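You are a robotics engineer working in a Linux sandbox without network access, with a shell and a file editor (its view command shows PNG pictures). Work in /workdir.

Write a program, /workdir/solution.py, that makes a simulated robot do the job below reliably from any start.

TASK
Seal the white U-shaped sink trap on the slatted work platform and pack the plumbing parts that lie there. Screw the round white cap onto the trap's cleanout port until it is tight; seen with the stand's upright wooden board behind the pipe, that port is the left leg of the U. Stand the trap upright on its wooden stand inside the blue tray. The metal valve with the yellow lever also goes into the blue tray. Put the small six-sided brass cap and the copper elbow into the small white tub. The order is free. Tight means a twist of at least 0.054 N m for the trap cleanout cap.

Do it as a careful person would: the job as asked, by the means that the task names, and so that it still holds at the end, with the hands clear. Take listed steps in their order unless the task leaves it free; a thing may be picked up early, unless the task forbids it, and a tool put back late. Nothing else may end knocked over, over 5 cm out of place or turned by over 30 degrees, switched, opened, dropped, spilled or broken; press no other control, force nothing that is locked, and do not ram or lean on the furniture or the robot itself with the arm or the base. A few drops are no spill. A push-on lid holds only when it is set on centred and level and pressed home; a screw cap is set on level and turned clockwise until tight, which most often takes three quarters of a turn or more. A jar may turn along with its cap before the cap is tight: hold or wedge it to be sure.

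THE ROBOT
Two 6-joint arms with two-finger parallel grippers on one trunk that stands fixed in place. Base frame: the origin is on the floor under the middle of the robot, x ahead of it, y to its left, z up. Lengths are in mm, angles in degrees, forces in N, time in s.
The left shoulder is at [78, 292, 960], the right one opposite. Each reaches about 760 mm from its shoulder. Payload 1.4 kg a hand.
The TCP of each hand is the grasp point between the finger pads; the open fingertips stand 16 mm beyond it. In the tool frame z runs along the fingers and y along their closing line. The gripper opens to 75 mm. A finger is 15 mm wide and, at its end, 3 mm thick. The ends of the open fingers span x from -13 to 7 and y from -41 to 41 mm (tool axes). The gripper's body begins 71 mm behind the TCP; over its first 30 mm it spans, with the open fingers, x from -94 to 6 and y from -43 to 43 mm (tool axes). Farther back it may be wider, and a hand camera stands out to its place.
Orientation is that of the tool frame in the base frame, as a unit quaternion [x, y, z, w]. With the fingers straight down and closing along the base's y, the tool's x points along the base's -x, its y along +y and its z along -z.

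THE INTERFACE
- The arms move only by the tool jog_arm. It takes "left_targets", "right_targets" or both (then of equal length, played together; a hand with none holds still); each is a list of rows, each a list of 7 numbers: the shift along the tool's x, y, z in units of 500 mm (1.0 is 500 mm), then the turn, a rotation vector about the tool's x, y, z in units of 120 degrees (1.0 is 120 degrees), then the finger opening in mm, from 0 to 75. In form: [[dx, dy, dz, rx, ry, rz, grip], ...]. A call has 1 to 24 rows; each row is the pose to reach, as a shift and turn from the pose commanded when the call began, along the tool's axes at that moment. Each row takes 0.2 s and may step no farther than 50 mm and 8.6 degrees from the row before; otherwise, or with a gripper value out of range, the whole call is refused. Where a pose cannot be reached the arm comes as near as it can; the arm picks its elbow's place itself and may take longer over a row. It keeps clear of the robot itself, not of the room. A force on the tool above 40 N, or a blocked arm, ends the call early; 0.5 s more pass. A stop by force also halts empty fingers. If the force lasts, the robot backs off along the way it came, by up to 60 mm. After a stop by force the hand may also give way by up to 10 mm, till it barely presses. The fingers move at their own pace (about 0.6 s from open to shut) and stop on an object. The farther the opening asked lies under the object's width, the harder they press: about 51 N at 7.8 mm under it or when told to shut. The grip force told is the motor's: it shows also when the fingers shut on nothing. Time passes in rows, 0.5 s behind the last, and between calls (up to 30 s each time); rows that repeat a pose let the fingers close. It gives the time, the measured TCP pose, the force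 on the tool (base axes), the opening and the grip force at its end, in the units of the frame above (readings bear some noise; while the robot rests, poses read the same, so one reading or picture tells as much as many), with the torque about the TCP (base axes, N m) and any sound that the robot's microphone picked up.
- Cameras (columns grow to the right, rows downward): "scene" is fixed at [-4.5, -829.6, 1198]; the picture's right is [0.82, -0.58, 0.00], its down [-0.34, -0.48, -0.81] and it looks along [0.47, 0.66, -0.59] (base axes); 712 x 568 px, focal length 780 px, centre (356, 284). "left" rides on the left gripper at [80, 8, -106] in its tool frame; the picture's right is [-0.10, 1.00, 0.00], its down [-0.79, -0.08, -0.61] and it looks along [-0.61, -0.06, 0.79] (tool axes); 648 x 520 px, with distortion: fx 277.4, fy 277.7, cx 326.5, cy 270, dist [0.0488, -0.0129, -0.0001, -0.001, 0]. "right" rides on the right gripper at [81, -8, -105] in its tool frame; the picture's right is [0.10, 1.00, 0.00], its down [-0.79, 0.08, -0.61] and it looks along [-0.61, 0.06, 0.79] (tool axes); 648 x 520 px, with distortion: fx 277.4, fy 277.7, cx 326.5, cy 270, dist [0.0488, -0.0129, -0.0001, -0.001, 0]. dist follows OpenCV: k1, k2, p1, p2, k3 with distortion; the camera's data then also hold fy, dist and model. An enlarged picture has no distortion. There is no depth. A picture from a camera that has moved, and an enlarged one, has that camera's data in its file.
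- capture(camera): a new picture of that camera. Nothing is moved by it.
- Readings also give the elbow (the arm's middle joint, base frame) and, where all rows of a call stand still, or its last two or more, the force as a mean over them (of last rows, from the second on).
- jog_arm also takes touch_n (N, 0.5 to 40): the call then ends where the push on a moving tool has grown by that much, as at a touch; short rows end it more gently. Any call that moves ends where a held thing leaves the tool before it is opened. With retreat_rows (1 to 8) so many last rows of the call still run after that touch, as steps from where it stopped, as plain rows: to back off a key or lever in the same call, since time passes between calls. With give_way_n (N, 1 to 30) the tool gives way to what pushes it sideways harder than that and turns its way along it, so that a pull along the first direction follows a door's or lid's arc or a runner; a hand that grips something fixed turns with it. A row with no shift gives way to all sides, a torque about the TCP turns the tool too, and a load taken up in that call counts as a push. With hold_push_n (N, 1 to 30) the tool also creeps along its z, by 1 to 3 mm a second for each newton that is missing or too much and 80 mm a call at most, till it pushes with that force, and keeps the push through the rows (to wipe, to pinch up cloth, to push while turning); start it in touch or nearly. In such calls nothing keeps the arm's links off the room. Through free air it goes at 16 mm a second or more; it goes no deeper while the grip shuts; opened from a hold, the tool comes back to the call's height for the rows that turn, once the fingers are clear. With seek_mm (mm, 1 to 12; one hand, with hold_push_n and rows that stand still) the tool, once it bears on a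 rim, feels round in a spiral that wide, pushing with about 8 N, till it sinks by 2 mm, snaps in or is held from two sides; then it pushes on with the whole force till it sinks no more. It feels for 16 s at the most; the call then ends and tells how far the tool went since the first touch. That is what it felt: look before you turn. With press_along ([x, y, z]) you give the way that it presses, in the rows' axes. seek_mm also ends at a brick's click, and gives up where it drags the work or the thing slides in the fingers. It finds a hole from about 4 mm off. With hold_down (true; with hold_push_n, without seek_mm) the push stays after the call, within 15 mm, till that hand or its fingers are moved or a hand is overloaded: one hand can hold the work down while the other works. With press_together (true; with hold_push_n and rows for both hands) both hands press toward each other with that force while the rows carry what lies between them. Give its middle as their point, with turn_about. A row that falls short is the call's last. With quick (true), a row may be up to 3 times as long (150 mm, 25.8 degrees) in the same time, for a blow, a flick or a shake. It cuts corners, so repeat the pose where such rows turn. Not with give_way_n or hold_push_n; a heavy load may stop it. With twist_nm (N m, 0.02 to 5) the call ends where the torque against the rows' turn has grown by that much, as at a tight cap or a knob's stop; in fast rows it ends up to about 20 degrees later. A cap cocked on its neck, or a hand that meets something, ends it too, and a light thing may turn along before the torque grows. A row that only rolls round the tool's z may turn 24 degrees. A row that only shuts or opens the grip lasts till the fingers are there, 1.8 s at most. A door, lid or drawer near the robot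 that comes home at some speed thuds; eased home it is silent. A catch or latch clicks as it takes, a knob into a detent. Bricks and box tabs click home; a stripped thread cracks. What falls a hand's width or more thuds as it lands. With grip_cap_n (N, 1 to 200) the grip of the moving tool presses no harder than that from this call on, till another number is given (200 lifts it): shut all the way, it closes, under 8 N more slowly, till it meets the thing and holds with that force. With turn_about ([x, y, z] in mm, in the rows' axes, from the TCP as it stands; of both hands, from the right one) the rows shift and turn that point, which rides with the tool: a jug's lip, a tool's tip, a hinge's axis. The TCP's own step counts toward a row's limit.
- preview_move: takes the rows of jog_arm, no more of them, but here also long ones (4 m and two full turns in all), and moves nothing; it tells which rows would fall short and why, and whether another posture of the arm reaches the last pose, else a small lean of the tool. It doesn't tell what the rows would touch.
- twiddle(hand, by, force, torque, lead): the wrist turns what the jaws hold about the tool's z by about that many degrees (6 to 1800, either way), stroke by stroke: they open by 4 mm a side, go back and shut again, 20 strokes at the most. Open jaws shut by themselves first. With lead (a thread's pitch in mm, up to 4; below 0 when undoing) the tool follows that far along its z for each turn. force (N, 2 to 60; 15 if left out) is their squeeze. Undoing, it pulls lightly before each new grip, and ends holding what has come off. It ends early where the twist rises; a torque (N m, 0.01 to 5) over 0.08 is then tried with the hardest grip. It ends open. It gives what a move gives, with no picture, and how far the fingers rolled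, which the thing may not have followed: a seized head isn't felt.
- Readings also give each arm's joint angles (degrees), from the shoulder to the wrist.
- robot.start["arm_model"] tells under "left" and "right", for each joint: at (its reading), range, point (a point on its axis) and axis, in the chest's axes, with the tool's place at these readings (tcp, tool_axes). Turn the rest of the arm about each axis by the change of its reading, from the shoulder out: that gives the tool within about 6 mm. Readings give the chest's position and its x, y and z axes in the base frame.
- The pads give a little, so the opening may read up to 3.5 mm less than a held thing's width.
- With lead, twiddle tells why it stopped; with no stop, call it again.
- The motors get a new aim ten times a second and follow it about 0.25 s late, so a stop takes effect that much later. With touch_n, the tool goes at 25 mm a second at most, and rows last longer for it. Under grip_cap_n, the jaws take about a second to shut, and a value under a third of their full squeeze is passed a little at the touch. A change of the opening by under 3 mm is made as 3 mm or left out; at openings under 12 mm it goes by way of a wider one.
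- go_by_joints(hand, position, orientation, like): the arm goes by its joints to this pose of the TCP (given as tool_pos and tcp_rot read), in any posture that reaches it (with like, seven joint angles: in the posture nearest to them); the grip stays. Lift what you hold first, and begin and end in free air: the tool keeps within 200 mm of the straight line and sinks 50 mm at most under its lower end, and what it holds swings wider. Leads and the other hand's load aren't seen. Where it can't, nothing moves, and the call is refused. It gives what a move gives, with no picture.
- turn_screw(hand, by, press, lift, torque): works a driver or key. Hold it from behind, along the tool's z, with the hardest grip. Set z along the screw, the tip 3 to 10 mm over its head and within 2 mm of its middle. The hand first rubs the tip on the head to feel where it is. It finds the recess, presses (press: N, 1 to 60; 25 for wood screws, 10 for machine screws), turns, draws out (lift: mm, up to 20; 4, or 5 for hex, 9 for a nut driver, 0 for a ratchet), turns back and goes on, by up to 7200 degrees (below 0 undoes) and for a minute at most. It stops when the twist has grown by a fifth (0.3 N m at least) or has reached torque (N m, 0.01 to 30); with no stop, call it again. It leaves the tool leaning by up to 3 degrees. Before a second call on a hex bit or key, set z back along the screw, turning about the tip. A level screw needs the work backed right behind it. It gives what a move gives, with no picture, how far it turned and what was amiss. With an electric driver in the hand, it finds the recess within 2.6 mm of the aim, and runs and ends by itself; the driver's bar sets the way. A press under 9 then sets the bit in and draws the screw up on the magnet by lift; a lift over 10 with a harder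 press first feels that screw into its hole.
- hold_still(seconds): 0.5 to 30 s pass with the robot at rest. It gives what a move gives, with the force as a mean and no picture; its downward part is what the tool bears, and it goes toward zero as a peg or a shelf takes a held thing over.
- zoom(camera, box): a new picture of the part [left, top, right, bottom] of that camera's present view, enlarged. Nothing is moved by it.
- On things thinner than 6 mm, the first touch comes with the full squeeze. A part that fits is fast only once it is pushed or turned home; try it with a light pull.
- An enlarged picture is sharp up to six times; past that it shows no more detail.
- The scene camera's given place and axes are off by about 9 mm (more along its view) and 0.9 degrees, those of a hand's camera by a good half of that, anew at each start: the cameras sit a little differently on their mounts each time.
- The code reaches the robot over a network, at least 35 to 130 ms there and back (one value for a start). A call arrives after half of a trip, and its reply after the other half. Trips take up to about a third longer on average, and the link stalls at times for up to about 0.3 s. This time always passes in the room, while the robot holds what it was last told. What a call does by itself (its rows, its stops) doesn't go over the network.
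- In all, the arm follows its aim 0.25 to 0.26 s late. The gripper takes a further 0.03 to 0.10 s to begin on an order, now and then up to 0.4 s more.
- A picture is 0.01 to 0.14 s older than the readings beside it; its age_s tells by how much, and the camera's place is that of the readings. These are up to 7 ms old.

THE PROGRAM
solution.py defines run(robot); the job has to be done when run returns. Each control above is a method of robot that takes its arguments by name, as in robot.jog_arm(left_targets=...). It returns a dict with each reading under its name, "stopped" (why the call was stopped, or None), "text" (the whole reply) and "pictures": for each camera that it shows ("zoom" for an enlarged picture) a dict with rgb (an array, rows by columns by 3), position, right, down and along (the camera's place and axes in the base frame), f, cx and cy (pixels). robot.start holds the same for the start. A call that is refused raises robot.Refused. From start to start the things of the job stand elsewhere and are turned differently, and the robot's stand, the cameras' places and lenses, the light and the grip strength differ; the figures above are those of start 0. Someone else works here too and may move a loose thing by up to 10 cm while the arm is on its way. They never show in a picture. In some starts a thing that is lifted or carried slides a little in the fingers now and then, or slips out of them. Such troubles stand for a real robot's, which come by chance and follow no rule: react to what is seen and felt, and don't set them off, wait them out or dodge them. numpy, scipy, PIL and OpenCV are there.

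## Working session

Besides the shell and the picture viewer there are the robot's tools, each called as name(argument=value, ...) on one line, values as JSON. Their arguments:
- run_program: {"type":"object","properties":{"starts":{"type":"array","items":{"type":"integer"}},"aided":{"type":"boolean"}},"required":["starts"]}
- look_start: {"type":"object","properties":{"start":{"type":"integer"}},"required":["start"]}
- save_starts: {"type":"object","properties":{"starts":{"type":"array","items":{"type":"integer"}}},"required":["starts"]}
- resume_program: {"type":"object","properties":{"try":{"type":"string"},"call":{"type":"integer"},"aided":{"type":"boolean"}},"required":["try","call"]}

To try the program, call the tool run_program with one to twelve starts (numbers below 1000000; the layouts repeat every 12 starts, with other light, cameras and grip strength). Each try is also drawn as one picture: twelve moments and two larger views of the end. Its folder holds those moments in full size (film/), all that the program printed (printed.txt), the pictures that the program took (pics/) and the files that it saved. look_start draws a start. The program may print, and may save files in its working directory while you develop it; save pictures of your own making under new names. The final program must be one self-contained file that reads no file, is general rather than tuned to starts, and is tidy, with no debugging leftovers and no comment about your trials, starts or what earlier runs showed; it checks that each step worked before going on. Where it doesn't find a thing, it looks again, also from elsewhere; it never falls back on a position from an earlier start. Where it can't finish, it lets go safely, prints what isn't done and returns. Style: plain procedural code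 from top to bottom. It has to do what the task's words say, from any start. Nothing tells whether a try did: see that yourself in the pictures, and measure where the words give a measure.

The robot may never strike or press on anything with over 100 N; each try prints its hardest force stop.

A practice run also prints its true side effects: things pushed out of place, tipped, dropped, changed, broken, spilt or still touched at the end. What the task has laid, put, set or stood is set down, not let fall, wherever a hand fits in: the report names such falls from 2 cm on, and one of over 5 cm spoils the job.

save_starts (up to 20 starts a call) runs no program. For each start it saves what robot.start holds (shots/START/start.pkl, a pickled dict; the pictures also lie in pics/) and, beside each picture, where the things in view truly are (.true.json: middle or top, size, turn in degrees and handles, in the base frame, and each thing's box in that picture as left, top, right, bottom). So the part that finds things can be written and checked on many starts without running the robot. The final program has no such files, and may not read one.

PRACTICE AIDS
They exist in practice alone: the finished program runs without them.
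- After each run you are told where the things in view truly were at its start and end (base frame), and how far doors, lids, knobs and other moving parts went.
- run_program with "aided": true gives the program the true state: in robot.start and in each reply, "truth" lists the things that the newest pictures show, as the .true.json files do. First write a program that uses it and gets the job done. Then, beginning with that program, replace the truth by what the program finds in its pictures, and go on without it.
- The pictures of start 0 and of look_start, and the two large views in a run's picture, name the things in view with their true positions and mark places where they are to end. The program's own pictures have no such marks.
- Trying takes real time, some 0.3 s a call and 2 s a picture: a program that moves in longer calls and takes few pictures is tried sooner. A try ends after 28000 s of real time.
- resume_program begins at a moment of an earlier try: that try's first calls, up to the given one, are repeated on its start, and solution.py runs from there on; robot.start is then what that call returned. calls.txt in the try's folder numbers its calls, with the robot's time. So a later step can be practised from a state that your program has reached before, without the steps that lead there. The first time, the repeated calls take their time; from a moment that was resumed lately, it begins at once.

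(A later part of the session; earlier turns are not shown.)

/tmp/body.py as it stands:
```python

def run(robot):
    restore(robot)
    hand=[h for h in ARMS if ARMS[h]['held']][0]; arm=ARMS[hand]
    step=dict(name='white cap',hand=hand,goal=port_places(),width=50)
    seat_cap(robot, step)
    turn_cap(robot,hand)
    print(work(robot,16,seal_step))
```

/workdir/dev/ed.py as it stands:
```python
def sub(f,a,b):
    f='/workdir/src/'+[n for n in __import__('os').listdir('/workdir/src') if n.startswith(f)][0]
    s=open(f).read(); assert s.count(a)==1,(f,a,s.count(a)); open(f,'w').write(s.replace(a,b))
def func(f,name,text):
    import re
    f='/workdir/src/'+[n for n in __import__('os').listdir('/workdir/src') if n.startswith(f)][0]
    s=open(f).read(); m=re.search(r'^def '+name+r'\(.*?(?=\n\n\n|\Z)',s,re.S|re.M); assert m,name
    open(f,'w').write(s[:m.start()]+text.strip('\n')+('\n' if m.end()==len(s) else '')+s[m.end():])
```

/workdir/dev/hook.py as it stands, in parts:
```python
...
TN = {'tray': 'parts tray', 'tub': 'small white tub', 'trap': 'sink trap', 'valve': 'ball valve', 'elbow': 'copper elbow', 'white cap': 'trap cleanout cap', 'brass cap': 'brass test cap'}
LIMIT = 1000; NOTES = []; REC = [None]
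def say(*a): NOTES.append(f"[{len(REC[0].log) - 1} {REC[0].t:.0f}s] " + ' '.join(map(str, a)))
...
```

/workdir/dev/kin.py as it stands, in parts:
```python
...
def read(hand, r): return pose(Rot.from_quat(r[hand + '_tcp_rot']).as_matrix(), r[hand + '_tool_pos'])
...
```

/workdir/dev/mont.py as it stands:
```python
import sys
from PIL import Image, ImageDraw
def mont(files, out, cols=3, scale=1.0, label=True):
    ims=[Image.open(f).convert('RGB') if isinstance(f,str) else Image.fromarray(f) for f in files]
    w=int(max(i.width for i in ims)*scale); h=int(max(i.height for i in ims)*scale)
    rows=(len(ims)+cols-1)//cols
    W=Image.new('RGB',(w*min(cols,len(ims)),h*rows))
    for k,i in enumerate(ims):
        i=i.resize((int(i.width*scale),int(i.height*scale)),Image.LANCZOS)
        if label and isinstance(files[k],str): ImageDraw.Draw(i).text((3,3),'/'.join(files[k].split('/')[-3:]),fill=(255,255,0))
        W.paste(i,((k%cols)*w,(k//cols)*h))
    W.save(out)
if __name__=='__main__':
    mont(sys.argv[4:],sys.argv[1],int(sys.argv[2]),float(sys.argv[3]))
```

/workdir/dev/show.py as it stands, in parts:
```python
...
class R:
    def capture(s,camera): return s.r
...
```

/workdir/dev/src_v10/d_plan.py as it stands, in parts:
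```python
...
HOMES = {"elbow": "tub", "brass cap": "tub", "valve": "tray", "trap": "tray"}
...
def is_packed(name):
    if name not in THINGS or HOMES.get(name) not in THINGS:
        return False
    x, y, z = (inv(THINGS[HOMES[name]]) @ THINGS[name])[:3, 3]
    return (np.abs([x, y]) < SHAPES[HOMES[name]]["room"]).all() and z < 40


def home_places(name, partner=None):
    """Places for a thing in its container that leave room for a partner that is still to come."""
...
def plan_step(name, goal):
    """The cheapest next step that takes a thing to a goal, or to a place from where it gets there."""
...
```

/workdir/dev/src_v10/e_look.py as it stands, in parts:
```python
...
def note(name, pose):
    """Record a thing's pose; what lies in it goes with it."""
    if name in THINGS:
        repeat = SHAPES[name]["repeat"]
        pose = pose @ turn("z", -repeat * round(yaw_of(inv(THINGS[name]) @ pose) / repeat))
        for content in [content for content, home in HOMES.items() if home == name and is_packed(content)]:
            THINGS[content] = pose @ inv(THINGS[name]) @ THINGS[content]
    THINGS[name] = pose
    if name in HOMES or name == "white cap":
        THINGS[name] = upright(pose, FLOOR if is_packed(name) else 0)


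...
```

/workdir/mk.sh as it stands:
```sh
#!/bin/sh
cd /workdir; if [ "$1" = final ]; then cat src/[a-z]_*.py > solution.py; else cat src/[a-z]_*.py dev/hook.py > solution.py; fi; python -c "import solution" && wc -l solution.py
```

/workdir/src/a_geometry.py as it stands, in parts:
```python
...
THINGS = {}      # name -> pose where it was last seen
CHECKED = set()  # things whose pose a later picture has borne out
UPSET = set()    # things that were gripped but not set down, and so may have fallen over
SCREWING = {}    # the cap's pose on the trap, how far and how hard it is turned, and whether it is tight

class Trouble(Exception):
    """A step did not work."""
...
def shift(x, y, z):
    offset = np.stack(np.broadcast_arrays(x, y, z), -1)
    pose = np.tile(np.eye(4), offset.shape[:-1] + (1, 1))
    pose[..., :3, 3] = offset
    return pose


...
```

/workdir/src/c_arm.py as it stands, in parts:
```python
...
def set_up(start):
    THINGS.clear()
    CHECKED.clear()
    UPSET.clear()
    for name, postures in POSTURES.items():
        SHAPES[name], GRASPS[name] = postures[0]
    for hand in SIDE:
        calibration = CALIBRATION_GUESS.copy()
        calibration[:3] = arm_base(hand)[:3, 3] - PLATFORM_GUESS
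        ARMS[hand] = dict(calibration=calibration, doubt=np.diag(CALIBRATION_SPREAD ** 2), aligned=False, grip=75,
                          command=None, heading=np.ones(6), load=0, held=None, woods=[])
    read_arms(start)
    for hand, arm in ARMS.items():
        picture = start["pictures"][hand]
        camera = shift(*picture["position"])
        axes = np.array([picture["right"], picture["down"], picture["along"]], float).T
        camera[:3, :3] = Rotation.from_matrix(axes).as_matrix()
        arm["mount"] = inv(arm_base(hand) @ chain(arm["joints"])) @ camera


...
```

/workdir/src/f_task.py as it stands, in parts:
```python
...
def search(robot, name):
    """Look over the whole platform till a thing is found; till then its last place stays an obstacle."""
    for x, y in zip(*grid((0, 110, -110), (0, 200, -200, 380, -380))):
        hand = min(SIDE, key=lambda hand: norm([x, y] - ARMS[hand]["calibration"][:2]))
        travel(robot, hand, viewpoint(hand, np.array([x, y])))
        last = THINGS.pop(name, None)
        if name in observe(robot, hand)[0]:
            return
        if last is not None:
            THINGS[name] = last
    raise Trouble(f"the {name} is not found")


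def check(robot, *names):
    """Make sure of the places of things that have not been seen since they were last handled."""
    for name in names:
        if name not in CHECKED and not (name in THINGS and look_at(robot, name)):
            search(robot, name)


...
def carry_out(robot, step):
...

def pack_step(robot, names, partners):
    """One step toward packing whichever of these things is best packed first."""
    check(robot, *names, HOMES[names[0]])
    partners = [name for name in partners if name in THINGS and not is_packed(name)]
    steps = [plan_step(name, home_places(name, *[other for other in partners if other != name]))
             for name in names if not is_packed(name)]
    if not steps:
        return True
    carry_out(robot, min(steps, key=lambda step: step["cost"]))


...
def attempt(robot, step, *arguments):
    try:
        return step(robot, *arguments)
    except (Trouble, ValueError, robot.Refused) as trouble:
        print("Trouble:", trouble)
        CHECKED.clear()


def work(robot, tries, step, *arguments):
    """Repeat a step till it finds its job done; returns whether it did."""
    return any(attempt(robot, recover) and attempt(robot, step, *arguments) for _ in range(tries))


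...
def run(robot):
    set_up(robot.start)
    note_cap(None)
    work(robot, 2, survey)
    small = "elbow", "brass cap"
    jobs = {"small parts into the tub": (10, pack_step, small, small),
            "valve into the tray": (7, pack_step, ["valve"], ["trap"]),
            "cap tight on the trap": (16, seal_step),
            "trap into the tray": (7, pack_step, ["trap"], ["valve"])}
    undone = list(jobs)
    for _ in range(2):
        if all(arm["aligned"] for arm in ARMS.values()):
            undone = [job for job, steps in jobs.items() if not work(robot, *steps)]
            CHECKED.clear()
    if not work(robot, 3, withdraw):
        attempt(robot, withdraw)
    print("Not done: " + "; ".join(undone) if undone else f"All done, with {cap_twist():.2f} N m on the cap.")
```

```bash
cd /workdir; python - <<'EOF'
exec(open('/workdir/dev/ed.py').read())
sub('a','''SCREWING = {}    #''','''MISSED = {}      # name -> searches of the whole platform that have failed since it was last seen
SCREWING = {}    #''')
sub('c','''    THINGS.clear()
    CHECKED.clear()
    UPSET.clear()
''','''    for record in (THINGS, CHECKED, UPSET, MISSED):
        record.clear()
''')
sub('e','''    THINGS[name] = pose
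    if name in HOMES''','''    THINGS[name] = pose
    MISSED.pop(name, None)
    if name in HOMES''')
sub('f','''            THINGS[name] = last
    raise Trouble(f"the {name} is not found")
''','''            THINGS[name] = last
    MISSED[name] = MISSED.get(name, 0) + 1
    raise Trouble(f"the {name} is not found")


def is_lost(name):
    return MISSED.get(name, 0) >= 2
''')
sub('f','''    for name in names:
        if name not in CHECKED and not''','''    for name in names:
        if is_lost(name):
            raise Trouble(f"the {name} is lost")
        if name not in CHECKED and not''')
func('f','pack_step','''
def pack_step(robot, name, partner, either_first):
    """One step toward packing a thing, or the partner that shares its container if that may go first and is easier."""
    names = [name, partner] if either_first and not is_lost(partner) else [name]
    check(robot, *names, HOMES[name])
    if is_packed(name):
        return True
    loose = {other for other in (name, partner) if other in THINGS and not is_packed(other)}
    steps = [plan_step(first, home_places(first, *loose - {first})) for first in names if first in loose]
    carry_out(robot, min(steps, key=lambda step: step["cost"]))
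''')
sub('f','''    small = "elbow", "brass cap"
    jobs = {"small parts into the tub": (10, pack_step, small, small),
            "valve into the tray": (7, pack_step, ["valve"], ["trap"]),
            "cap tight on the trap": (16, seal_step),
            "trap into the tray": (7, pack_step, ["trap"], ["valve"])}
''','''    jobs = {"elbow into the tub": (10, pack_step, "elbow", "brass cap", True),
            "brass cap into the tub": (7, pack_step, "brass cap", "elbow", True),
            "valve into the tray": (7, pack_step, "valve", "trap", False),
            "white cap tight on the trap": (16, seal_step),
            "trap into the tray": (7, pack_step, "trap", "valve", False)}
''')
sub('f','''            CHECKED.clear()
    if not work(robot, 3, withdraw):''','''            CHECKED.clear()
            MISSED.clear()
    if not work(robot, 3, withdraw):''')
EOF
sed -i 's/^LIMIT = 1000/LIMIT = 2000/' dev/hook.py; ./mk.sh; awk 'length>120' src/*.py; sed -n '/^def pack_step/,$p' src/f_task.py
```

```text
1758 solution.py
def pack_step(robot, name, partner, either_first):
    """One step toward packing a thing, or the partner that shares its container if that may go first and is easier."""
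    names = [name, partner] if either_first and not is_lost(partner) else [name]
    check(robot, *names, HOMES[name])
    if is_packed(name):
        return True
    loose = {other for other in (name, partner) if other in THINGS and not is_packed(other)}
    steps = [plan_step(first, home_places(first, *loose - {first})) for first in names if first in loose]
    carry_out(robot, min(steps, key=lambda step: step["cost"]))


def recover(robot):
    """Free both hands: a cap on its thread stays there, anything else that is held is set down on the platform."""
    for hand, arm in ARMS.items():
        name = arm["held"]
        if name:
            set_grip(robot, hand, 0)
        if name == "white cap" and SCREWING["cap"] is not None:
            note_cap(hand)
            let_go(robot, hand)
        elif name and arm["opening"] > EMPTY:
            arm["load"] = WEIGHTS.get(name, 0)
            move(robot, hand, shift(0, 0, 25) @ tool_pose(hand), 8, free=False)
            set_down(robot, dict(name=name, hand=hand, width=round(arm["opening"]), goal=platform_places(name)))
        elif name:
            THINGS[name] = upright(tool_pose(hand) @ arm["hold"], 0)
            arm.update(held=None, load=0)
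        if arm["grip"] == 0:
            let_go(robot, hand)
    return True


def attempt(robot, step, *arguments):
    try:
        return step(robot, *arguments)
    except (Trouble, ValueError, robot.Refused) as trouble:
        print("Trouble:", trouble)
        CHECKED.clear()


def work(robot, tries, step, *arguments):
    """Repeat a step till it finds its job done; returns whether it did."""
    return any(attempt(robot, recover) and attempt(robot, step, *arguments) for _ in range(tries))


def survey(robot):
    """Calibrate both arms and find all things."""
    for hand in ("right", "left"):
        if not ARMS[hand]["aligned"]:
            first_look(robot, hand)
            for y in (330, 80):
                cross(robot, hand, viewpoint(hand, np.array([0, y * SIDE[hand]])) @ shift(0, 0, -50))
                observe(robot, hand)
            park(robot, hand)
    check(robot, *TYPICAL_SCORE)
    return True


def withdraw(robot):
    """Clear the hands; what could not be put anywhere else is lowered where it hangs."""
    for hand, arm in ARMS.items():
        if arm["held"]:
            now = tool_pose(hand)
            lowered = shift(0, 0, -(now @ arm["hold"])[2, 3]) @ now
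            attempt(robot, follow, hand, within_limits(joints_for(hand, straight(now, lowered))), 8)
            let_go(robot, hand)
        park(robot, hand)
    return True


def run(robot):
    set_up(robot.start)
    note_cap(None)
    work(robot, 2, survey)
    jobs = {"elbow into the tub": (10, pack_step, "elbow", "brass cap", True),
            "brass cap into the tub": (7, pack_step, "brass cap", "elbow", True),
            "valve into the tray": (7, pack_step, "valve", "trap", False),
            "white cap tight on the trap": (16, seal_step),
            "trap into the tray": (7, pack_step, "trap", "valve", False)}
    undone = list(jobs)
    for _ in range(2):
        if all(arm["aligned"] for arm in ARMS.values()):
            undone = [job for job, steps in jobs.items() if not work(robot, *steps)]
            CHECKED.clear()
            MISSED.clear()
    if not work(robot, 3, withdraw):
        attempt(robot, withdraw)
    print("Not done: " + "; ".join(undone) if undone else f"All done, with {cap_twist():.2f} N m on the cap.")
```

run_program(starts=[136,127], aided=true)

```text
start 136: the program ran to its end; ended at 511 s after 232 calls; force stops 0; side effects: none; picture: runs/052_start136/film.png
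truly, at the start (base frame, mm): sink trap middle [499.0, -101.0, 565.0], turned -102.0 degrees; parts tray top [425.0, -307.0, 503.0], turned 3.0 degrees; brass test cap middle [508.0, 75.0, 510.0], turned 35.0 degrees; small white tub middle [556.0, 376.0, 525.0], turned -149.0 degrees; copper elbow middle [443.0, 380.0, 512.0], turned 140.0 degrees; ball valve middle [639.0, 58.0, 522.0], turned 179.0 degrees; parts tray middle [425.0, -307.0, 530.0], turned 3.0 degrees; trap cleanout cap middle [420.0, 30.0, 509.0], turned 0.0 degrees; ball valve lever middle [624.0, 58.0, 548.0], turned to -0.0 degrees (shut 90.0, open 0.0); work platform middle [503.0, -51.0, 460.0], turned 90.0 degrees
truly, at the end (base frame, mm): sink trap middle [396.0, -300.0, 569.0], turned 3.0 degrees; parts tray top [425.0, -307.0, 503.0], turned 3.0 degrees; brass test cap middle [572.0, 389.0, 514.0], turned 91.0 degrees; small white tub middle [556.0, 376.0, 525.0], turned -150.0 degrees; copper elbow middle [543.0, 360.0, 516.0], turned 31.0 degrees; ball valve middle [497.0, -311.0, 526.0], turned -101.0 degrees; parts tray middle [425.0, -307.0, 530.0], turned 3.0 degrees; trap cleanout cap middle [389.0, -300.0, 643.0], turned -177.0 degrees; ball valve lever middle [494.0, -325.0, 552.0], turned to 0.0 degrees (shut 90.0, open 0.0)
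truly, parts that move: ball valve lever turns from 90 (shut) to 0 (open) degrees: -0 at the start, -0 to -0 on the way, 0 at the end; work platform far legs turns from 0 (shut) to 104 (open) degrees: -0 at the start, -0 to -0 on the way, -0 at the end; slim return base door turns from 0 (shut) to 105 (open) degrees: 0 at the start, 0 to 0 on the way, 0 at the end; inner pantry tall left door turns from 0 (shut) to 95 (open) degrees: 0 at the start, 0 to 0 on the way, 0 at the end; inner pantry tall right door turns from 0 (shut) to 95 (open) degrees: 0 at the start, 0 to 0 on the way, 0 at the end
[232] All done, with 0.14 N m on the cap.
turned 540 tight True real 1035 cpu 90

start 127: the program ran to its end; ended at 641 s after 271 calls; force stops 0; side effects: none; picture: runs/052_start127/film.png
truly, at the start (base frame, mm): sink trap middle [463.0, -151.0, 565.0], turned -106.0 degrees; parts tray top [644.0, -340.0, 503.0], turned 179.0 degrees; brass test cap middle [511.0, 80.0, 510.0], turned 71.0 degrees; small white tub middle [631.0, 307.0, 525.0], turned 31.0 degrees; copper elbow middle [485.0, 183.0, 512.0], turned 54.0 degrees; ball valve middle [663.0, 61.0, 522.0], turned -121.0 degrees; parts tray middle [644.0, -340.0, 530.0], turned 179.0 degrees; trap cleanout cap middle [470.0, -20.0, 509.0], turned 0.0 degrees; ball valve lever middle [655.0, 48.0, 548.0], turned to 0.0 degrees (shut 90.0, open 0.0); work platform middle [553.0, -101.0, 460.0], turned 90.0 degrees
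truly, at the end (base frame, mm): sink trap middle [672.0, -353.0, 569.0], turned 180.0 degrees; parts tray top [643.0, -338.0, 503.0], turned 180.0 degrees; brass test cap middle [598.0, 303.0, 514.0], turned 151.0 degrees; small white tub middle [625.0, 306.0, 525.0], turned 29.0 degrees; copper elbow middle [642.0, 306.0, 516.0], turned 121.0 degrees; ball valve middle [571.0, -318.0, 526.0], turned -121.0 degrees; parts tray middle [643.0, -338.0, 530.0], turned 180.0 degrees; ball valve lever middle [564.0, -331.0, 552.0], turned to 0.0 degrees (shut 90.0, open 0.0)
truly, parts that move: ball valve lever turns from 90 (shut) to 0 (open) degrees: 0 at the start, 0 to 0 on the way, 0 at the end; work platform far legs turns from 0 (shut) to 104 (open) degrees: -0 at the start, -0 to -0 on the way, -0 at the end; inner pantry tall left door turns from 0 (shut) to 95 (open) degrees: 0 at the start, 0 to 0 on the way, 0 at the end; inner pantry tall right door turns from 0 (shut) to 95 (open) degrees: 0 at the start, 0 to 0 on the way, 0 at the end; outer pantry tall left door turns from 0 (shut) to 95 (open) degrees: 0 at the start, 0 to 0 on the way, 0 at the end
[83] Trouble: the valve has slipped out
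[99] Trouble: the valve has to be taken another way
[271] All done, with 0.29 N m on the cap.
turned 542 tight True real 1440 cpu 118
```

```bash
cd /workdir; head -8 runs/052_start127/notes.txt | cut -c1-230; sed -n '/slipped/,/LET GO valve/p' runs/052_start127/notes.txt | cut -c1-200 | head -24; cat dev/fresh.py
```

```text
[6 7s] look r (-95,-285,247;163)   | tray=1.09(93,-217,-0;0) trap=1.00(-90,-29,-0;-106) tub?=0.81(165,-497,-0;151) white?=0.74(-72,5,0;2)
[8 14s] look r (-92,-98,249;-169)   | tray=1.00 trap=1.01 tub=0.91(77,432,0;31) white=0.94(-83,102,0;-2) elbow=0.96(-67,307,-0;-31) brass=0.93(-42,203,0;5)
[15 27s] look l (-81,351,249;169)   | tub=1.07 white=0.95 valve?=0.79(110,180,-0;-112) elbow=1.12 brass=1.06
[17 31s] look l (-146,184,253;145)   | trap=0.98 tub=1.04 white=0.96 valve?=0.66(148,195,-0;-33) elbow=1.03 brass=1.06
[20 42s] look r (-107,-37,199;-160)   | tray=0.87 trap=1.03(-99,-57,0;-107) white=1.02 valve?=0.53(-22,178,0;-36) elbow=0.93 brass=0.95
[23 54s] look l (-111,248,200;156)   | trap=0.97 tub=1.05 white=0.90 valve?=0.83(107,187,-0;-118) elbow=0.92 brass=1.14
[26 64s] look r (-82,-195,199;178)   | tray=1.04 trap=1.01 white=1.07 valve=1.01(108,180,-0;-121)
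[26 64s] TAKE elbow left w 25 tilt 40 cost 300 -> tub
[83 211s] PRINT Trouble: the valve has slipped out
[85 213s] LET GO None  0.0
[90 222s] look l (-62,128,198;120)  valve | valve=1.40(50,182,-1;-125) trap=1.01 white=1.03
[94 234s] look r (-55,-223,198;120)  tray | tray=1.06(90,-218,2;-1)
[94 234s] TAKE valve right w 27 tilt 45 cost 469 -> tray
[99 257s] look r (18,150,80;-143)  valve | valve=1.00(50,183,-1;-127) tub=0.85
[99 257s] PRINT Trouble: the valve has to be taken another way
[102 265s] look r (-101,134,199;-90)  valve | valve=1.28(50,185,-0;-126) white=1.08
[104 272s] look r (-9,-216,198;-90)  tray | tray=1.02(92,-222,0;-1) trap=1.01 white=0.91
[104 272s] TAKE valve left w 50 tilt 40 cost 469 -> None
[111 301s] look l (33,172,110;144)  valve | valve=1.13(51,181,-1;-126) white=0.62
[114 308s] held 48.8 [ 1.7  0.  -0.4]
[118 314s] look l (-116,197,88;113)   | trap=0.99
[118 314s] place (-97,196,0;-158) (-97,196,0;-158)
[120 318s] LET GO valve (-98,195,-0;-157) 48.8
# fresh.py body.py -> solution.py for resume_program that begins with a new survey (for tries without the hook)
import sys,glob
src=''.join(open(f).read() for f in sorted(glob.glob('/workdir/src/[a-z]_*.py')))
src+='''

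def fresh(robot):
    z = robot.hold_still(seconds=0.5); r = robot.capture(camera="left"); q = robot.capture(camera="right")
    robot.start = dict(z, pictures=dict(left=r["pictures"]["left"], right=q["pictures"]["right"]))
    REC[0].log[0] = ('start', {}, robot.start)
    set_up(robot.start); note_cap(None); work(robot, 2, survey)
'''+open(sys.argv[1]).read()+open('/workdir/dev/hook.py').read().replace("if name == 'capture':","if name == 'capture':")
open('/workdir/solution.py','w').write(src)
```

```bash
cd /workdir; cat > dev/body_lost.py <<'EOF'

_real, _survey = run, survey
def survey(robot):
    THINGS.setdefault("elbow", shift(-60, 431, 0))
    return _survey(robot)
def run(robot):
    z = robot.hold_still(seconds=0.5); r = robot.capture(camera="left"); q = robot.capture(camera="right")
    robot.start = dict(z, pictures=dict(left=r["pictures"]["left"], right=q["pictures"]["right"]))
    REC[0].log[0] = ('start', {}, robot.start)
    _real(robot)
EOF
python dev/fresh.py dev/body_lost.py; python -c "import solution"
```

```text
(no output)
```

resume_program(try="runs/051_start136", call=38)

```text
start 136: the program ran to its end; ended at 1177 s after 445 calls; force stops 0; side effects: copper elbow on the floor; copper elbow was dropped, not set down; picture: runs/053_start136/film.png
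truly, at the start (base frame, mm): sink trap middle [499.0, -101.0, 565.0], turned -102.0 degrees; parts tray top [425.0, -307.0, 503.0], turned 3.0 degrees; brass test cap middle [508.0, 75.0, 510.0], turned 35.0 degrees; small white tub middle [556.0, 376.0, 525.0], turned -149.0 degrees; copper elbow middle [443.0, 380.0, 512.0], turned 140.0 degrees; ball valve middle [639.0, 58.0, 522.0], turned 179.0 degrees; parts tray middle [425.0, -307.0, 530.0], turned 3.0 degrees; trap cleanout cap middle [420.0, 30.0, 509.0], turned 0.0 degrees; ball valve lever middle [624.0, 58.0, 548.0], turned to -0.0 degrees (shut 90.0, open 0.0); work platform middle [503.0, -51.0, 460.0], turned 90.0 degrees
truly, at the end (base frame, mm): sink trap middle [396.0, -303.0, 569.0], turned 2.0 degrees; parts tray top [425.0, -307.0, 503.0], turned 3.0 degrees; brass test cap middle [573.0, 374.0, 514.0], turned 16.0 degrees; small white tub middle [556.0, 376.0, 525.0], turned -150.0 degrees; copper elbow middle [369.0, 757.0, 12.0], turned -118.0 degrees; ball valve middle [503.0, -311.0, 526.0], turned -103.0 degrees; parts tray middle [425.0, -307.0, 530.0], turned 3.0 degrees; trap cleanout cap middle [389.0, -304.0, 643.0], turned -178.0 degrees; ball valve lever middle [500.0, -326.0, 552.0], turned to 0.0 degrees (shut 90.0, open 0.0)
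truly, parts that move: ball valve lever turns from 90 (shut) to 0 (open) degrees: -0 at the start, -0 to -0 on the way, 0 at the end; work platform far legs turns from 0 (shut) to 104 (open) degrees: -0 at the start, -0 to -0 on the way, -0 at the end; slim return base door turns from 0 (shut) to 105 (open) degrees: 0 at the start, 0 to 0 on the way, 0 at the end; inner pantry tall left door turns from 0 (shut) to 95 (open) degrees: 0 at the start, 0 to 0 on the way, 0 at the end; inner pantry tall right door turns from 0 (shut) to 95 (open) degrees: 0 at the start, 0 to 0 on the way, 0 at the end
[70] Trouble: the elbow is not found
[126] Trouble: the elbow is not found
[126] Trouble: the elbow is lost
[126] Trouble: the elbow is lost
[126] Trouble: the elbow is lost
[126] Trouble: the elbow is lost
[126] Trouble: the elbow is lost
[126] Trouble: the elbow is lost
[126] Trouble: the elbow is lost
[126] Trouble: the elbow is lost
[126] Trouble: the elbow is lost
[126] Trouble: the elbow is lost
[388] Trouble: the elbow is not found
[438] Trouble: the elbow is not found
[438] Trouble: the elbow is lost
[438] Trouble: the elbow is lost
[438] Trouble: the elbow is lost
[438] Trouble: the elbow is lost
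[438] Trouble: the elbow is lost
[438] Trouble: the elbow is lost
[438] Trouble: the elbow is lost
[438] Trouble: the elbow is lost
[445] Not done: elbow into the tub
turned 541 tight True real 2179 cpu 153
```

```bash
cd /workdir; ./mk.sh final; awk 'length>120' solution.py; grep -c "truth\|hook\|pickle\|open(" solution.py; cp solution.py dev/solution_v11.py; cp -r src dev/src_v11
```

```text
1700 solution.py
0
```

run_program(starts=[148,149,150,151,152,153,154,155,156,157,158,159])

```text
start 148: the program ran to its end; ended at 548 s after 246 calls; force stops 0; side effects: none; picture: runs/054_start148/film.png
truly, at the start (base frame, mm): sink trap middle [499.0, -101.0, 565.0], turned -102.0 degrees; parts tray top [425.0, -307.0, 503.0], turned 3.0 degrees; brass test cap middle [508.0, 75.0, 510.0], turned 35.0 degrees; small white tub middle [556.0, 376.0, 525.0], turned -149.0 degrees; copper elbow middle [443.0, 380.0, 512.0], turned 140.0 degrees; ball valve middle [639.0, 58.0, 522.0], turned 179.0 degrees; parts tray middle [425.0, -307.0, 530.0], turned 3.0 degrees; trap cleanout cap middle [420.0, 30.0, 509.0], turned 0.0 degrees; ball valve lever middle [624.0, 58.0, 548.0], turned to -0.0 degrees (shut 90.0, open 0.0); work platform middle [503.0, -51.0, 460.0], turned 90.0 degrees
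truly, at the end (base frame, mm): sink trap middle [395.0, -297.0, 569.0], turned 2.0 degrees; parts tray top [425.0, -307.0, 503.0], turned 3.0 degrees; brass test cap middle [570.0, 387.0, 514.0], turned 88.0 degrees; small white tub middle [556.0, 376.0, 525.0], turned -150.0 degrees; copper elbow middle [541.0, 360.0, 516.0], turned 33.0 degrees; ball valve middle [499.0, -311.0, 526.0], turned -103.0 degrees; parts tray middle [425.0, -307.0, 530.0], turned 3.0 degrees; trap cleanout cap middle [387.0, -297.0, 643.0], turned -177.0 degrees; ball valve lever middle [496.0, -326.0, 552.0], turned to 0.0 degrees (shut 90.0, open 0.0)
truly, parts that move: ball valve lever turns from 90 (shut) to 0 (open) degrees: -0 at the start, -0 to -0 on the way, 0 at the end; work platform far legs turns from 0 (shut) to 104 (open) degrees: -0 at the start, -0 to -0 on the way, -0 at the end; inner pantry tall right door turns from 0 (shut) to 95 (open) degrees: 0 at the start, 0 to 0 on the way, 0 at the end
All done, with 0.14 N m on the cap.

start 149: the program ran to its end; ended at 523 s after 240 calls; force stops 0; side effects: none; picture: runs/054_start149/film.png
truly, at the start (base frame, mm): sink trap middle [595.0, -106.0, 565.0], turned 110.0 degrees; parts tray top [466.0, -370.0, 503.0], turned 117.0 degrees; brass test cap middle [359.0, 85.0, 510.0], turned 110.0 degrees; small white tub middle [618.0, 257.0, 525.0], turned -114.0 degrees; copper elbow middle [376.0, 165.0, 512.0], turned -124.0 degrees; ball valve middle [523.0, 100.0, 522.0], turned -137.0 degrees; parts tray middle [466.0, -370.0, 530.0], turned 117.0 degrees; ball valve lever middle [512.0, 90.0, 548.0], turned to 0.0 degrees (shut 90.0, open 0.0); trap cleanout cap middle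 [420.0, 30.0, 509.0], turned 0.0 degrees; work platform middle [503.0, -51.0, 460.0], turned 90.0 degrees
truly, at the end (base frame, mm): sink trap middle [462.0, -349.0, 569.0], turned -63.0 degrees; parts tray top [466.0, -370.0, 503.0], turned 116.0 degrees; brass test cap middle [633.0, 269.0, 514.0], turned 168.0 degrees; small white tub middle [618.0, 257.0, 525.0], turned -114.0 degrees; copper elbow middle [608.0, 254.0, 516.0], turned -114.0 degrees; ball valve middle [502.0, -434.0, 526.0], turned -167.0 degrees; parts tray middle [466.0, -370.0, 530.0], turned 116.0 degrees; trap cleanout cap middle [458.0, -342.0, 643.0], turned -93.0 degrees; ball valve lever middle [487.0, -437.0, 552.0], turned to 0.0 degrees (shut 90.0, open 0.0)
truly, parts that move: ball valve lever turns from 90 (shut) to 0 (open) degrees: 0 at the start, 0 to 0 on the way, 0 at the end; inner pantry tall left door turns from 0 (shut) to 95 (open) degrees: 0 at the start, 0 to 0 on the way, 0 at the end; work platform far legs turns from 0 (shut) to 104 (open) degrees: -0 at the start, -0 to -0 on the way, -0 at the end; inner pantry tall right door turns from 0 (shut) to 95 (open) degrees: 0 at the start, 0 to 0 on the way, 0 at the end; work platform near legs turns from 0 (shut) to 104 (open) degrees: -0 at the start, -0 to -0 on the way, -0 at the end; outer pantry tall left door turns from 0 (shut) to 95 (open) degrees: 0 at the start, 0 to 0 on the way, 0 at the end
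Trouble: the elbow is not where it was
All done, with 0.16 N m on the cap.

start 150: the program ran to its end; ended at 580 s after 264 calls; force stops 0; side effects: none; picture: runs/054_start150/film.png
truly, at the start (base frame, mm): sink trap middle [514.0, -152.0, 565.0], turned 117.0 degrees; parts tray top [518.0, -398.0, 503.0], turned 172.0 degrees; brass test cap middle [510.0, 91.0, 510.0], turned 110.0 degrees; small white tub middle [526.0, 272.0, 525.0], turned 33.0 degrees; copper elbow middle [371.0, 230.0, 512.0], turned -153.0 degrees; ball valve middle [634.0, 32.0, 522.0], turned -2.0 degrees; parts tray middle [518.0, -398.0, 530.0], turned 172.0 degrees; trap cleanout cap middle [420.0, 30.0, 509.0], turned 0.0 degrees; ball valve lever middle [649.0, 31.0, 548.0], turned to 0.0 degrees (shut 90.0, open 0.0); work platform middle [503.0, -51.0, 460.0], turned 90.0 degrees
truly, at the end (base frame, mm): sink trap middle [544.0, -417.0, 569.0], turned 173.0 degrees; brass test cap middle [537.0, 291.0, 514.0], turned -169.0 degrees; small white tub middle [526.0, 272.0, 525.0], turned 33.0 degrees; copper elbow middle [515.0, 260.0, 516.0], turned 122.0 degrees; ball valve middle [454.0, -370.0, 526.0], turned 81.0 degrees; parts tray middle [518.0, -398.0, 530.0], turned 172.0 degrees; ball valve lever middle [457.0, -355.0, 552.0], turned to 0.0 degrees (shut 90.0, open 0.0); trap cleanout cap middle [552.0, -418.0, 643.0], turned -142.0 degrees
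truly, parts that move: ball valve lever turns from 90 (shut) to 0 (open) degrees: 0 at the start, 0 to 0 on the way, 0 at the end; work platform far legs turns from 0 (shut) to 104 (open) degrees: -0 at the start, -0 to -0 on the way, -0 at the end; inner pantry tall right door turns from 0 (shut) to 95 (open) degrees: 0 at the start, 0 to 0 on the way, 0 at the end; work platform near legs turns from 0 (shut) to 104 (open) degrees: -0 at the start, -0 to -0 on the way, -0 at the end
All done, with 0.25 N m on the cap.

start 151: the program ran to its end; ended at 518 s after 228 calls; force stops 0; side effects: none; picture: runs/054_start151/film.png
truly, at the start (base frame, mm): sink trap middle [463.0, -151.0, 565.0], turned -106.0 degrees; parts tray top [644.0, -340.0, 503.0], turned 179.0 degrees; brass test cap middle [511.0, 80.0, 510.0], turned 71.0 degrees; small white tub middle [631.0, 307.0, 525.0], turned 31.0 degrees; copper elbow middle [485.0, 183.0, 512.0], turned 54.0 degrees; ball valve middle [663.0, 61.0, 522.0], turned -121.0 degrees; parts tray middle [644.0, -340.0, 530.0], turned 179.0 degrees; trap cleanout cap middle [470.0, -20.0, 509.0], turned 0.0 degrees; work platform middle [553.0, -101.0, 460.0], turned 90.0 degrees; ball valve lever middle [655.0, 48.0, 548.0], turned to 0.0 degrees (shut 90.0, open 0.0)
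truly, at the end (base frame, mm): sink trap middle [663.0, -342.0, 569.0], turned 180.0 degrees; parts tray top [641.0, -340.0, 503.0], turned 179.0 degrees; brass test cap middle [601.0, 304.0, 514.0], turned 149.0 degrees; small white tub middle [629.0, 308.0, 525.0], turned 29.0 degrees; copper elbow middle [651.0, 308.0, 516.0], turned 116.0 degrees; ball valve middle [554.0, -316.0, 526.0], turned 111.0 degrees; parts tray middle [641.0, -340.0, 530.0], turned 179.0 degrees; ball valve lever middle [549.0, -302.0, 552.0], turned to 0.0 degrees (shut 90.0, open 0.0)
truly, parts that move: ball valve lever turns from 90 (shut) to 0 (open) degrees: 0 at the start, 0 to 0 on the way, 0 at the end; work platform far legs turns from 0 (shut) to 104 (open) degrees: -0 at the start, -0 to -0 on the way, -0 at the end; inner pantry tall left door turns from 0 (shut) to 95 (open) degrees: 0 at the start, 0 to 0 on the way, 0 at the end; inner pantry tall right door turns from 0 (shut) to 95 (open) degrees: 0 at the start, 0 to 0 on the way, 0 at the end; outer pantry tall left door turns from 0 (shut) to 95 (open) degrees: 0 at the start, 0 to 0 on the way, 0 at the end
All done, with 0.23 N m on the cap.

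start 152: the program ran to its end; ended at 514 s after 238 calls; force stops 0; side effects: none; picture: runs/054_start152/film.png
truly, at the start (base frame, mm): sink trap middle [501.0, -59.0, 565.0], turned -76.0 degrees; parts tray top [556.0, -377.0, 503.0], turned 115.0 degrees; brass test cap middle [362.0, 195.0, 510.0], turned -170.0 degrees; small white tub middle [555.0, 302.0, 525.0], turned -110.0 degrees; copper elbow middle [444.0, 212.0, 512.0], turned -148.0 degrees; ball valve middle [583.0, 105.0, 522.0], turned 32.0 degrees; parts tray middle [556.0, -377.0, 530.0], turned 115.0 degrees; trap cleanout cap middle [420.0, 80.0, 509.0], turned 0.0 degrees; ball valve lever middle [596.0, 113.0, 548.0], turned to 0.0 degrees (shut 90.0, open 0.0); work platform middle [503.0, -1.0, 460.0], turned 90.0 degrees
truly, at the end (base frame, mm): sink trap middle [557.0, -347.0, 569.0], turned -65.0 degrees; parts tray top [556.0, -377.0, 503.0], turned 115.0 degrees; brass test cap middle [532.0, 280.0, 514.0], turned -112.0 degrees; small white tub middle [553.0, 302.0, 525.0], turned -112.0 degrees; copper elbow middle [557.0, 317.0, 516.0], turned -112.0 degrees; ball valve middle [593.0, -442.0, 526.0], turned 11.0 degrees; parts tray middle [556.0, -377.0, 530.0], turned 115.0 degrees; trap cleanout cap middle [553.0, -340.0, 643.0], turned 70.0 degrees; ball valve lever middle [607.0, -440.0, 552.0], turned to 0.0 degrees (shut 90.0, open 0.0)
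truly, parts that move: ball valve lever turns from 90 (shut) to 0 (open) degrees: 0 at the start, 0 to 0 on the way, 0 at the end; work platform far legs turns from 0 (shut) to 104 (open) degrees: -0 at the start, -0 to -0 on the way, -0 at the end; work platform near legs turns from 0 (shut) to 104 (open) degrees: -0 at the start, -0 to -0 on the way, -0 at the end; outer pantry tall right door turns from 0 (shut) to 95 (open) degrees: 0 at the start, 0 to 0 on the way, 0 at the end
All done, with 0.21 N m on the cap.

start 153: the program ran to its end; ended at 456 s after 213 calls; force stops 0; side effects: none; picture: runs/054_start153/film.png
truly, at the start (base frame, mm): sink trap middle [550.0, -98.0, 565.0], turned 65.0 degrees; parts tray top [428.0, -443.0, 503.0], turned 73.0 degrees; brass test cap middle [412.0, 53.0, 510.0], turned 144.0 degrees; small white tub middle [488.0, 199.0, 525.0], turned 89.0 degrees; copper elbow middle [406.0, 175.0, 512.0], turned -5.0 degrees; ball valve middle [489.0, 100.0, 522.0], turned -176.0 degrees; parts tray middle [428.0, -443.0, 530.0], turned 73.0 degrees; ball valve lever middle [474.0, 99.0, 548.0], turned to 0.0 degrees (shut 90.0, open 0.0); work platform middle [503.0, -101.0, 460.0], turned 90.0 degrees; trap cleanout cap middle [420.0, -20.0, 509.0], turned 0.0 degrees
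truly, at the end (base frame, mm): sink trap middle [424.0, -412.0, 569.0], turned -107.0 degrees; parts tray top [428.0, -443.0, 503.0], turned 74.0 degrees; brass test cap middle [487.0, 229.0, 514.0], turned 149.0 degrees; small white tub middle [488.0, 199.0, 525.0], turned 89.0 degrees; copper elbow middle [495.0, 190.0, 516.0], turned -86.0 degrees; ball valve middle [430.0, -531.0, 526.0], turned 147.0 degrees; parts tray middle [428.0, -443.0, 530.0], turned 74.0 degrees; trap cleanout cap middle [426.0, -405.0, 643.0], turned 119.0 degrees; ball valve lever middle [418.0, -523.0, 552.0], turned to 0.0 degrees (shut 90.0, open 0.0)
truly, parts that move: ball valve lever turns from 90 (shut) to 0 (open) degrees: 0 at the start, 0 to 0 on the way, 0 at the end; work platform far legs turns from 0 (shut) to 104 (open) degrees: -0 at the start, -0 to -0 on the way, -0 at the end; work platform near legs turns from 0 (shut) to 104 (open) degrees: -0 at the start, -0 to -0 on the way, -0 at the end
All done, with 0.14 N m on the cap.

start 154: the program ran to its end; ended at 519 s after 235 calls; force stops 0; side effects: none; picture: runs/054_start154/film.png
truly, at the start (base frame, mm): sink trap middle [511.0, -105.0, 565.0], turned 42.0 degrees; parts tray top [536.0, -336.0, 503.0], turned 8.0 degrees; brass test cap middle [304.0, 196.0, 510.0], turned -27.0 degrees; small white tub middle [413.0, 278.0, 525.0], turned -27.0 degrees; copper elbow middle [375.0, 108.0, 512.0], turned -129.0 degrees; ball valve middle [563.0, 92.0, 522.0], turned -157.0 degrees; parts tray middle [536.0, -336.0, 530.0], turned 8.0 degrees; ball valve lever middle [549.0, 86.0, 548.0], turned to -0.0 degrees (shut 90.0, open 0.0); trap cleanout cap middle [370.0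, -20.0, 509.0], turned 0.0 degrees; work platform middle [453.0, -101.0, 460.0], turned 90.0 degrees
truly, at the end (base frame, mm): sink trap middle [564.0, -319.0, 569.0], turned -173.0 degrees; parts tray top [536.0, -336.0, 503.0], turned 8.0 degrees; brass test cap middle [384.0, 294.0, 514.0], turned -88.0 degrees; small white tub middle [406.0, 282.0, 525.0], turned -28.0 degrees; copper elbow middle [421.0, 273.0, 516.0], turned -117.0 degrees; ball valve middle [464.0, -339.0, 526.0], turned -82.0 degrees; parts tray middle [536.0, -336.0, 530.0], turned 8.0 degrees; ball valve lever middle [466.0, -354.0, 552.0], turned to 0.0 degrees (shut 90.0, open 0.0); trap cleanout cap middle [571.0, -318.0, 643.0], turned -38.0 degrees
truly, parts that move: ball valve lever turns from 90 (shut) to 0 (open) degrees: -0 at the start, -0 to -0 on the way, 0 at the end; work platform far legs turns from 0 (shut) to 104 (open) degrees: -0 at the start, -0 to -0 on the way, -0 at the end; inner pantry tall right door turns from 0 (shut) to 95 (open) degrees: 0 at the start, 0 to 0 on the way, 0 at the end; outer pantry tall left door turns from 0 (shut) to 95 (open) degrees: 0 at the start, 0 to 0 on the way, 0 at the end
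All done, with 0.15 N m on the cap.

start 155: the program ran to its end; ended at 517 s after 232 calls; force stops 0; side effects: none; picture: runs/054_start155/film.png
truly, at the start (base frame, mm): sink trap middle [385.0, -116.0, 565.0], turned -12.0 degrees; parts tray top [479.0, -328.0, 503.0], turned 13.0 degrees; brass test cap middle [305.0, 124.0, 510.0], turned -97.0 degrees; small white tub middle [345.0, 264.0, 525.0], turned 0.0 degrees; copper elbow middle [335.0, 377.0, 513.0], turned 46.0 degrees; ball valve middle [549.0, 153.0, 522.0], turned 98.0 degrees; parts tray middle [479.0, -328.0, 530.0], turned 13.0 degrees; ball valve lever middle [547.0, 168.0, 548.0], turned to 0.0 degrees (shut 90.0, open 0.0); trap cleanout cap middle [370.0, 30.0, 509.0], turned 0.0 degrees; work platform middle [453.0, -51.0, 460.0], turned 90.0 degrees
truly, at the end (base frame, mm): sink trap middle [443.0, -327.0, 569.0], turned 12.0 degrees; parts tray top [479.0, -328.0, 503.0], turned 13.0 degrees; brass test cap middle [314.0, 262.0, 514.0], turned -120.0 degrees; small white tub middle [345.0, 264.0, 525.0], turned 0.0 degrees; copper elbow middle [362.0, 262.0, 516.0], turned -91.0 degrees; ball valve middle [548.0, -301.0, 526.0], turned -94.0 degrees; parts tray middle [479.0, -328.0, 530.0], turned 13.0 degrees; trap cleanout cap middle [436.0, -329.0, 643.0], turned -120.0 degrees; ball valve lever middle [547.0, -316.0, 552.0], turned to 0.0 degrees (shut 90.0, open 0.0)
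truly, parts that move: ball valve lever turns from 90 (shut) to 0 (open) degrees: 0 at the start, 0 to 0 on the way, 0 at the end; inner pantry tall left door turns from 0 (shut) to 95 (open) degrees: 0 at the start, 0 to 0 on the way, 0 at the end; inner pantry tall right door turns from 0 (shut) to 95 (open) degrees: 0 at the start, 0 to 0 on the way, 0 at the end; work platform far legs turns from 0 (shut) to 104 (open) degrees: -0 at the start, -0 to -0 on the way, -0 at the end; outer pantry tall left door turns from 0 (shut) to 95 (open) degrees: 0 at the start, 0 to 0 on the way, 0 at the end
All done, with 0.19 N m on the cap.

start 156: the program ran to its end; ended at 566 s after 251 calls; force stops 0; side effects: none; picture: runs/054_start156/film.png
truly, at the start (base frame, mm): sink trap middle [451.0, -105.0, 565.0], turned -79.0 degrees; parts tray top [581.0, -391.0, 503.0], turned -78.0 degrees; brass test cap middle [356.0, 226.0, 510.0], turned 83.0 degrees; small white tub middle [636.0, 260.0, 525.0], turned 179.0 degrees; copper elbow middle [371.0, 144.0, 512.0], turned -54.0 degrees; ball valve middle [564.0, 124.0, 522.0], turned -19.0 degrees; parts tray middle [581.0, -391.0, 530.0], turned -78.0 degrees; trap cleanout cap middle [420.0, 30.0, 509.0], turned 0.0 degrees; ball valve lever middle [578.0, 119.0, 548.0], turned to 0.0 degrees (shut 90.0, open 0.0); work platform middle [503.0, -51.0, 460.0], turned 90.0 degrees
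truly, at the end (base frame, mm): sink trap middle [565.0, -373.0, 569.0], turned -78.0 degrees; brass test cap middle [649.0, 260.0, 514.0], turned 178.0 degrees; small white tub middle [633.0, 261.0, 525.0], turned 179.0 degrees; copper elbow middle [612.0, 271.0, 517.0], turned -100.0 degrees; ball valve middle [610.0, -465.0, 526.0], turned 178.0 degrees; parts tray middle [581.0, -391.0, 530.0], turned -79.0 degrees; trap cleanout cap middle [563.0, -365.0, 643.0], turned 109.0 degrees; ball valve lever middle [595.0, -464.0, 552.0], turned to 0.0 degrees (shut 90.0, open 0.0)
truly, parts that move: ball valve lever turns from 90 (shut) to 0 (open) degrees: 0 at the start, 0 to 0 on the way, 0 at the end; work platform far legs turns from 0 (shut) to 104 (open) degrees: -0 at the start, -0 to -0 on the way, -0 at the end; inner pantry tall left door turns from 0 (shut) to 95 (open) degrees: 0 at the start, 0 to 0 on the way, 0 at the end; inner pantry tall right door turns from 0 (shut) to 95 (open) degrees: 0 at the start, 0 to 0 on the way, 0 at the end; outer pantry tall left door turns from 0 (shut) to 95 (open) degrees: 0 at the start, 0 to 0 on the way, 0 at the end; work platform near legs turns from 0 (shut) to 104 (open) degrees: -0 at the start, -0 to -0 on the way, -0 at the end; outer pantry tall right door turns from 0 (shut) to 95 (open) degrees: 0 at the start, 0 to 0 on the way, 0 at the end
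Trouble: the valve has slipped out
All done, with 0.17 N m on the cap.

start 157: the program ran to its end; ended at 515 s after 223 calls; force stops 0; side effects: none; picture: runs/054_start157/film.png
truly, at the start (base frame, mm): sink trap middle [541.0, -108.0, 565.0], turned -69.0 degrees; parts tray top [583.0, -265.0, 503.0], turned -178.0 degrees; brass test cap middle [452.0, 134.0, 510.0], turned -178.0 degrees; small white tub middle [594.0, 250.0, 525.0], turned 141.0 degrees; copper elbow middle [469.0, 357.0, 513.0], turned -169.0 degrees; ball valve middle [565.0, 50.0, 522.0], turned 56.0 degrees; parts tray middle [583.0, -265.0, 530.0], turned -178.0 degrees; trap cleanout cap middle [420.0, 30.0, 509.0], turned 0.0 degrees; work platform middle [503.0, -51.0, 460.0], turned 90.0 degrees; ball valve lever middle [573.0, 62.0, 548.0], turned to 0.0 degrees (shut 90.0, open 0.0)
truly, at the end (base frame, mm): sink trap middle [611.0, -279.0, 569.0], turned -177.0 degrees; parts tray top [583.0, -265.0, 503.0], turned -178.0 degrees; brass test cap middle [611.0, 234.0, 514.0], turned 141.0 degrees; small white tub middle [594.0, 250.0, 525.0], turned 141.0 degrees; copper elbow middle [581.0, 260.0, 516.0], turned -39.0 degrees; ball valve middle [517.0, -245.0, 526.0], turned 92.0 degrees; parts tray middle [583.0, -265.0, 530.0], turned -178.0 degrees; ball valve lever middle [517.0, -230.0, 552.0], turned to 0.0 degrees (shut 90.0, open 0.0); trap cleanout cap middle [619.0, -279.0, 643.0], turned 2.0 degrees
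truly, parts that move: ball valve lever turns from 90 (shut) to 0 (open) degrees: 0 at the start, 0 to 0 on the way, 0 at the end; work platform far legs turns from 0 (shut) to 104 (open) degrees: -0 at the start, -0 to -0 on the way, -0 at the end; inner pantry tall left door turns from 0 (shut) to 95 (open) degrees: 0 at the start, 0 to 0 on the way, 0 at the end; outer pantry tall left door turns from 0 (shut) to 95 (open) degrees: 0 at the start, 0 to 0 on the way, 0 at the end
All done, with 0.19 N m on the cap.

start 158: the program ran to its end; ended at 526 s after 241 calls; force stops 0; side effects: none; picture: runs/054_start158/film.png
truly, at the start (base frame, mm): sink trap middle [568.0, -11.0, 565.0], turned 150.0 degrees; parts tray top [472.0, -216.0, 503.0], turned -170.0 degrees; brass test cap middle [544.0, 198.0, 510.0], turned 82.0 degrees; small white tub middle [583.0, 405.0, 525.0], turned 108.0 degrees; copper elbow middle [444.0, 351.0, 512.0], turned -161.0 degrees; ball valve middle [526.0, 130.0, 522.0], turned -18.0 degrees; parts tray middle [472.0, -216.0, 530.0], turned -170.0 degrees; ball valve lever middle [540.0, 125.0, 548.0], turned to 0.0 degrees (shut 90.0, open 0.0); trap cleanout cap middle [420.0, 80.0, 509.0], turned 0.0 degrees; work platform middle [503.0, -1.0, 460.0], turned 90.0 degrees
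truly, at the end (base frame, mm): sink trap middle [495.0, -212.0, 569.0], turned -170.0 degrees; parts tray top [472.0, -216.0, 503.0], turned -170.0 degrees; brass test cap middle [555.0, 420.0, 514.0], turned 138.0 degrees; small white tub middle [580.0, 406.0, 525.0], turned 108.0 degrees; copper elbow middle [588.0, 394.0, 516.0], turned -161.0 degrees; ball valve middle [394.0, -224.0, 526.0], turned -85.0 degrees; parts tray middle [472.0, -216.0, 530.0], turned -170.0 degrees; ball valve lever middle [396.0, -239.0, 552.0], turned to 0.0 degrees (shut 90.0, open 0.0); trap cleanout cap middle [502.0, -211.0, 643.0], turned -132.0 degrees
truly, parts that move: ball valve lever turns from 90 (shut) to 0 (open) degrees: 0 at the start, 0 to 0 on the way, 0 at the end; work platform far legs turns from 0 (shut) to 104 (open) degrees: -0 at the start, -0 to -0 on the way, -0 at the end; slim return base door turns from 0 (shut) to 105 (open) degrees: 0 at the start, 0 to 0 on the way, 0 at the end; inner pantry tall left door turns from 0 (shut) to 95 (open) degrees: 0 at the start, 0 to 0 on the way, 0 at the end
All done, with 0.18 N m on the cap.

start 159: the program ran to its end; ended at 522 s after 235 calls; force stops 0; side effects: none; picture: runs/054_start159/film.png
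truly, at the start (base frame, mm): sink trap middle [425.0, -57.0, 565.0], turned -98.0 degrees; parts tray top [554.0, -365.0, 503.0], turned -18.0 degrees; brass test cap middle [436.0, 229.0, 510.0], turned -55.0 degrees; small white tub middle [561.0, 353.0, 525.0], turned -30.0 degrees; copper elbow middle [369.0, 318.0, 512.0], turned 41.0 degrees; ball valve middle [589.0, 174.0, 522.0], turned -167.0 degrees; parts tray middle [554.0, -365.0, 530.0], turned -18.0 degrees; ball valve lever middle [575.0, 171.0, 548.0], turned to 0.0 degrees (shut 90.0, open 0.0); trap cleanout cap middle [420.0, 80.0, 509.0], turned 0.0 degrees; work platform middle [503.0, -1.0, 460.0], turned 90.0 degrees
truly, at the end (base frame, mm): sink trap middle [577.0, -379.0, 569.0], turned 160.0 degrees; parts tray top [554.0, -365.0, 503.0], turned -18.0 degrees; brass test cap middle [576.0, 341.0, 514.0], turned -90.0 degrees; small white tub middle [561.0, 353.0, 525.0], turned -30.0 degrees; copper elbow middle [541.0, 358.0, 516.0], turned -15.0 degrees; ball valve middle [480.0, -317.0, 526.0], turned -96.0 degrees; parts tray middle [554.0, -365.0, 530.0], turned -18.0 degrees; ball valve lever middle [479.0, -332.0, 552.0], turned to 0.0 degrees (shut 90.0, open 0.0); trap cleanout cap middle [585.0, -381.0, 643.0], turned 169.0 degrees
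truly, parts that move: ball valve lever turns from 90 (shut) to 0 (open) degrees: 0 at the start, 0 to 0 on the way, 0 at the end; work platform far legs turns from 0 (shut) to 104 (open) degrees: -0 at the start, -0 to -0 on the way, -0 at the end; inner pantry tall left door turns from 0 (shut) to 95 (open) degrees: 0 at the start, 0 to 0 on the way, 0 at the end; inner pantry tall right door turns from 0 (shut) to 95 (open) degrees: 0 at the start, 0 to 0 on the way, 0 at the end; work platform near legs turns from 0 (shut) to 104 (open) degrees: -0 at the start, -0 to -0 on the way, -0 at the end; outer pantry tall right door turns from 0 (shut) to 95 (open) degrees: 0 at the start, 0 to 0 on the way, 0 at the end
All done, with 0.23 N m on the cap.
```

```bash
cd /workdir; python dev/mont.py m.png 4 0.62 $(for s in $(seq 148 159); do ls runs/054_start$s/film/11_*; done); cmp solution.py runs/054_start159/solution.py && echo "same file"; grep -n -i "start [0-9]\|trial\|debug\|truth\|open(" solution.py
```

```text
same file
```

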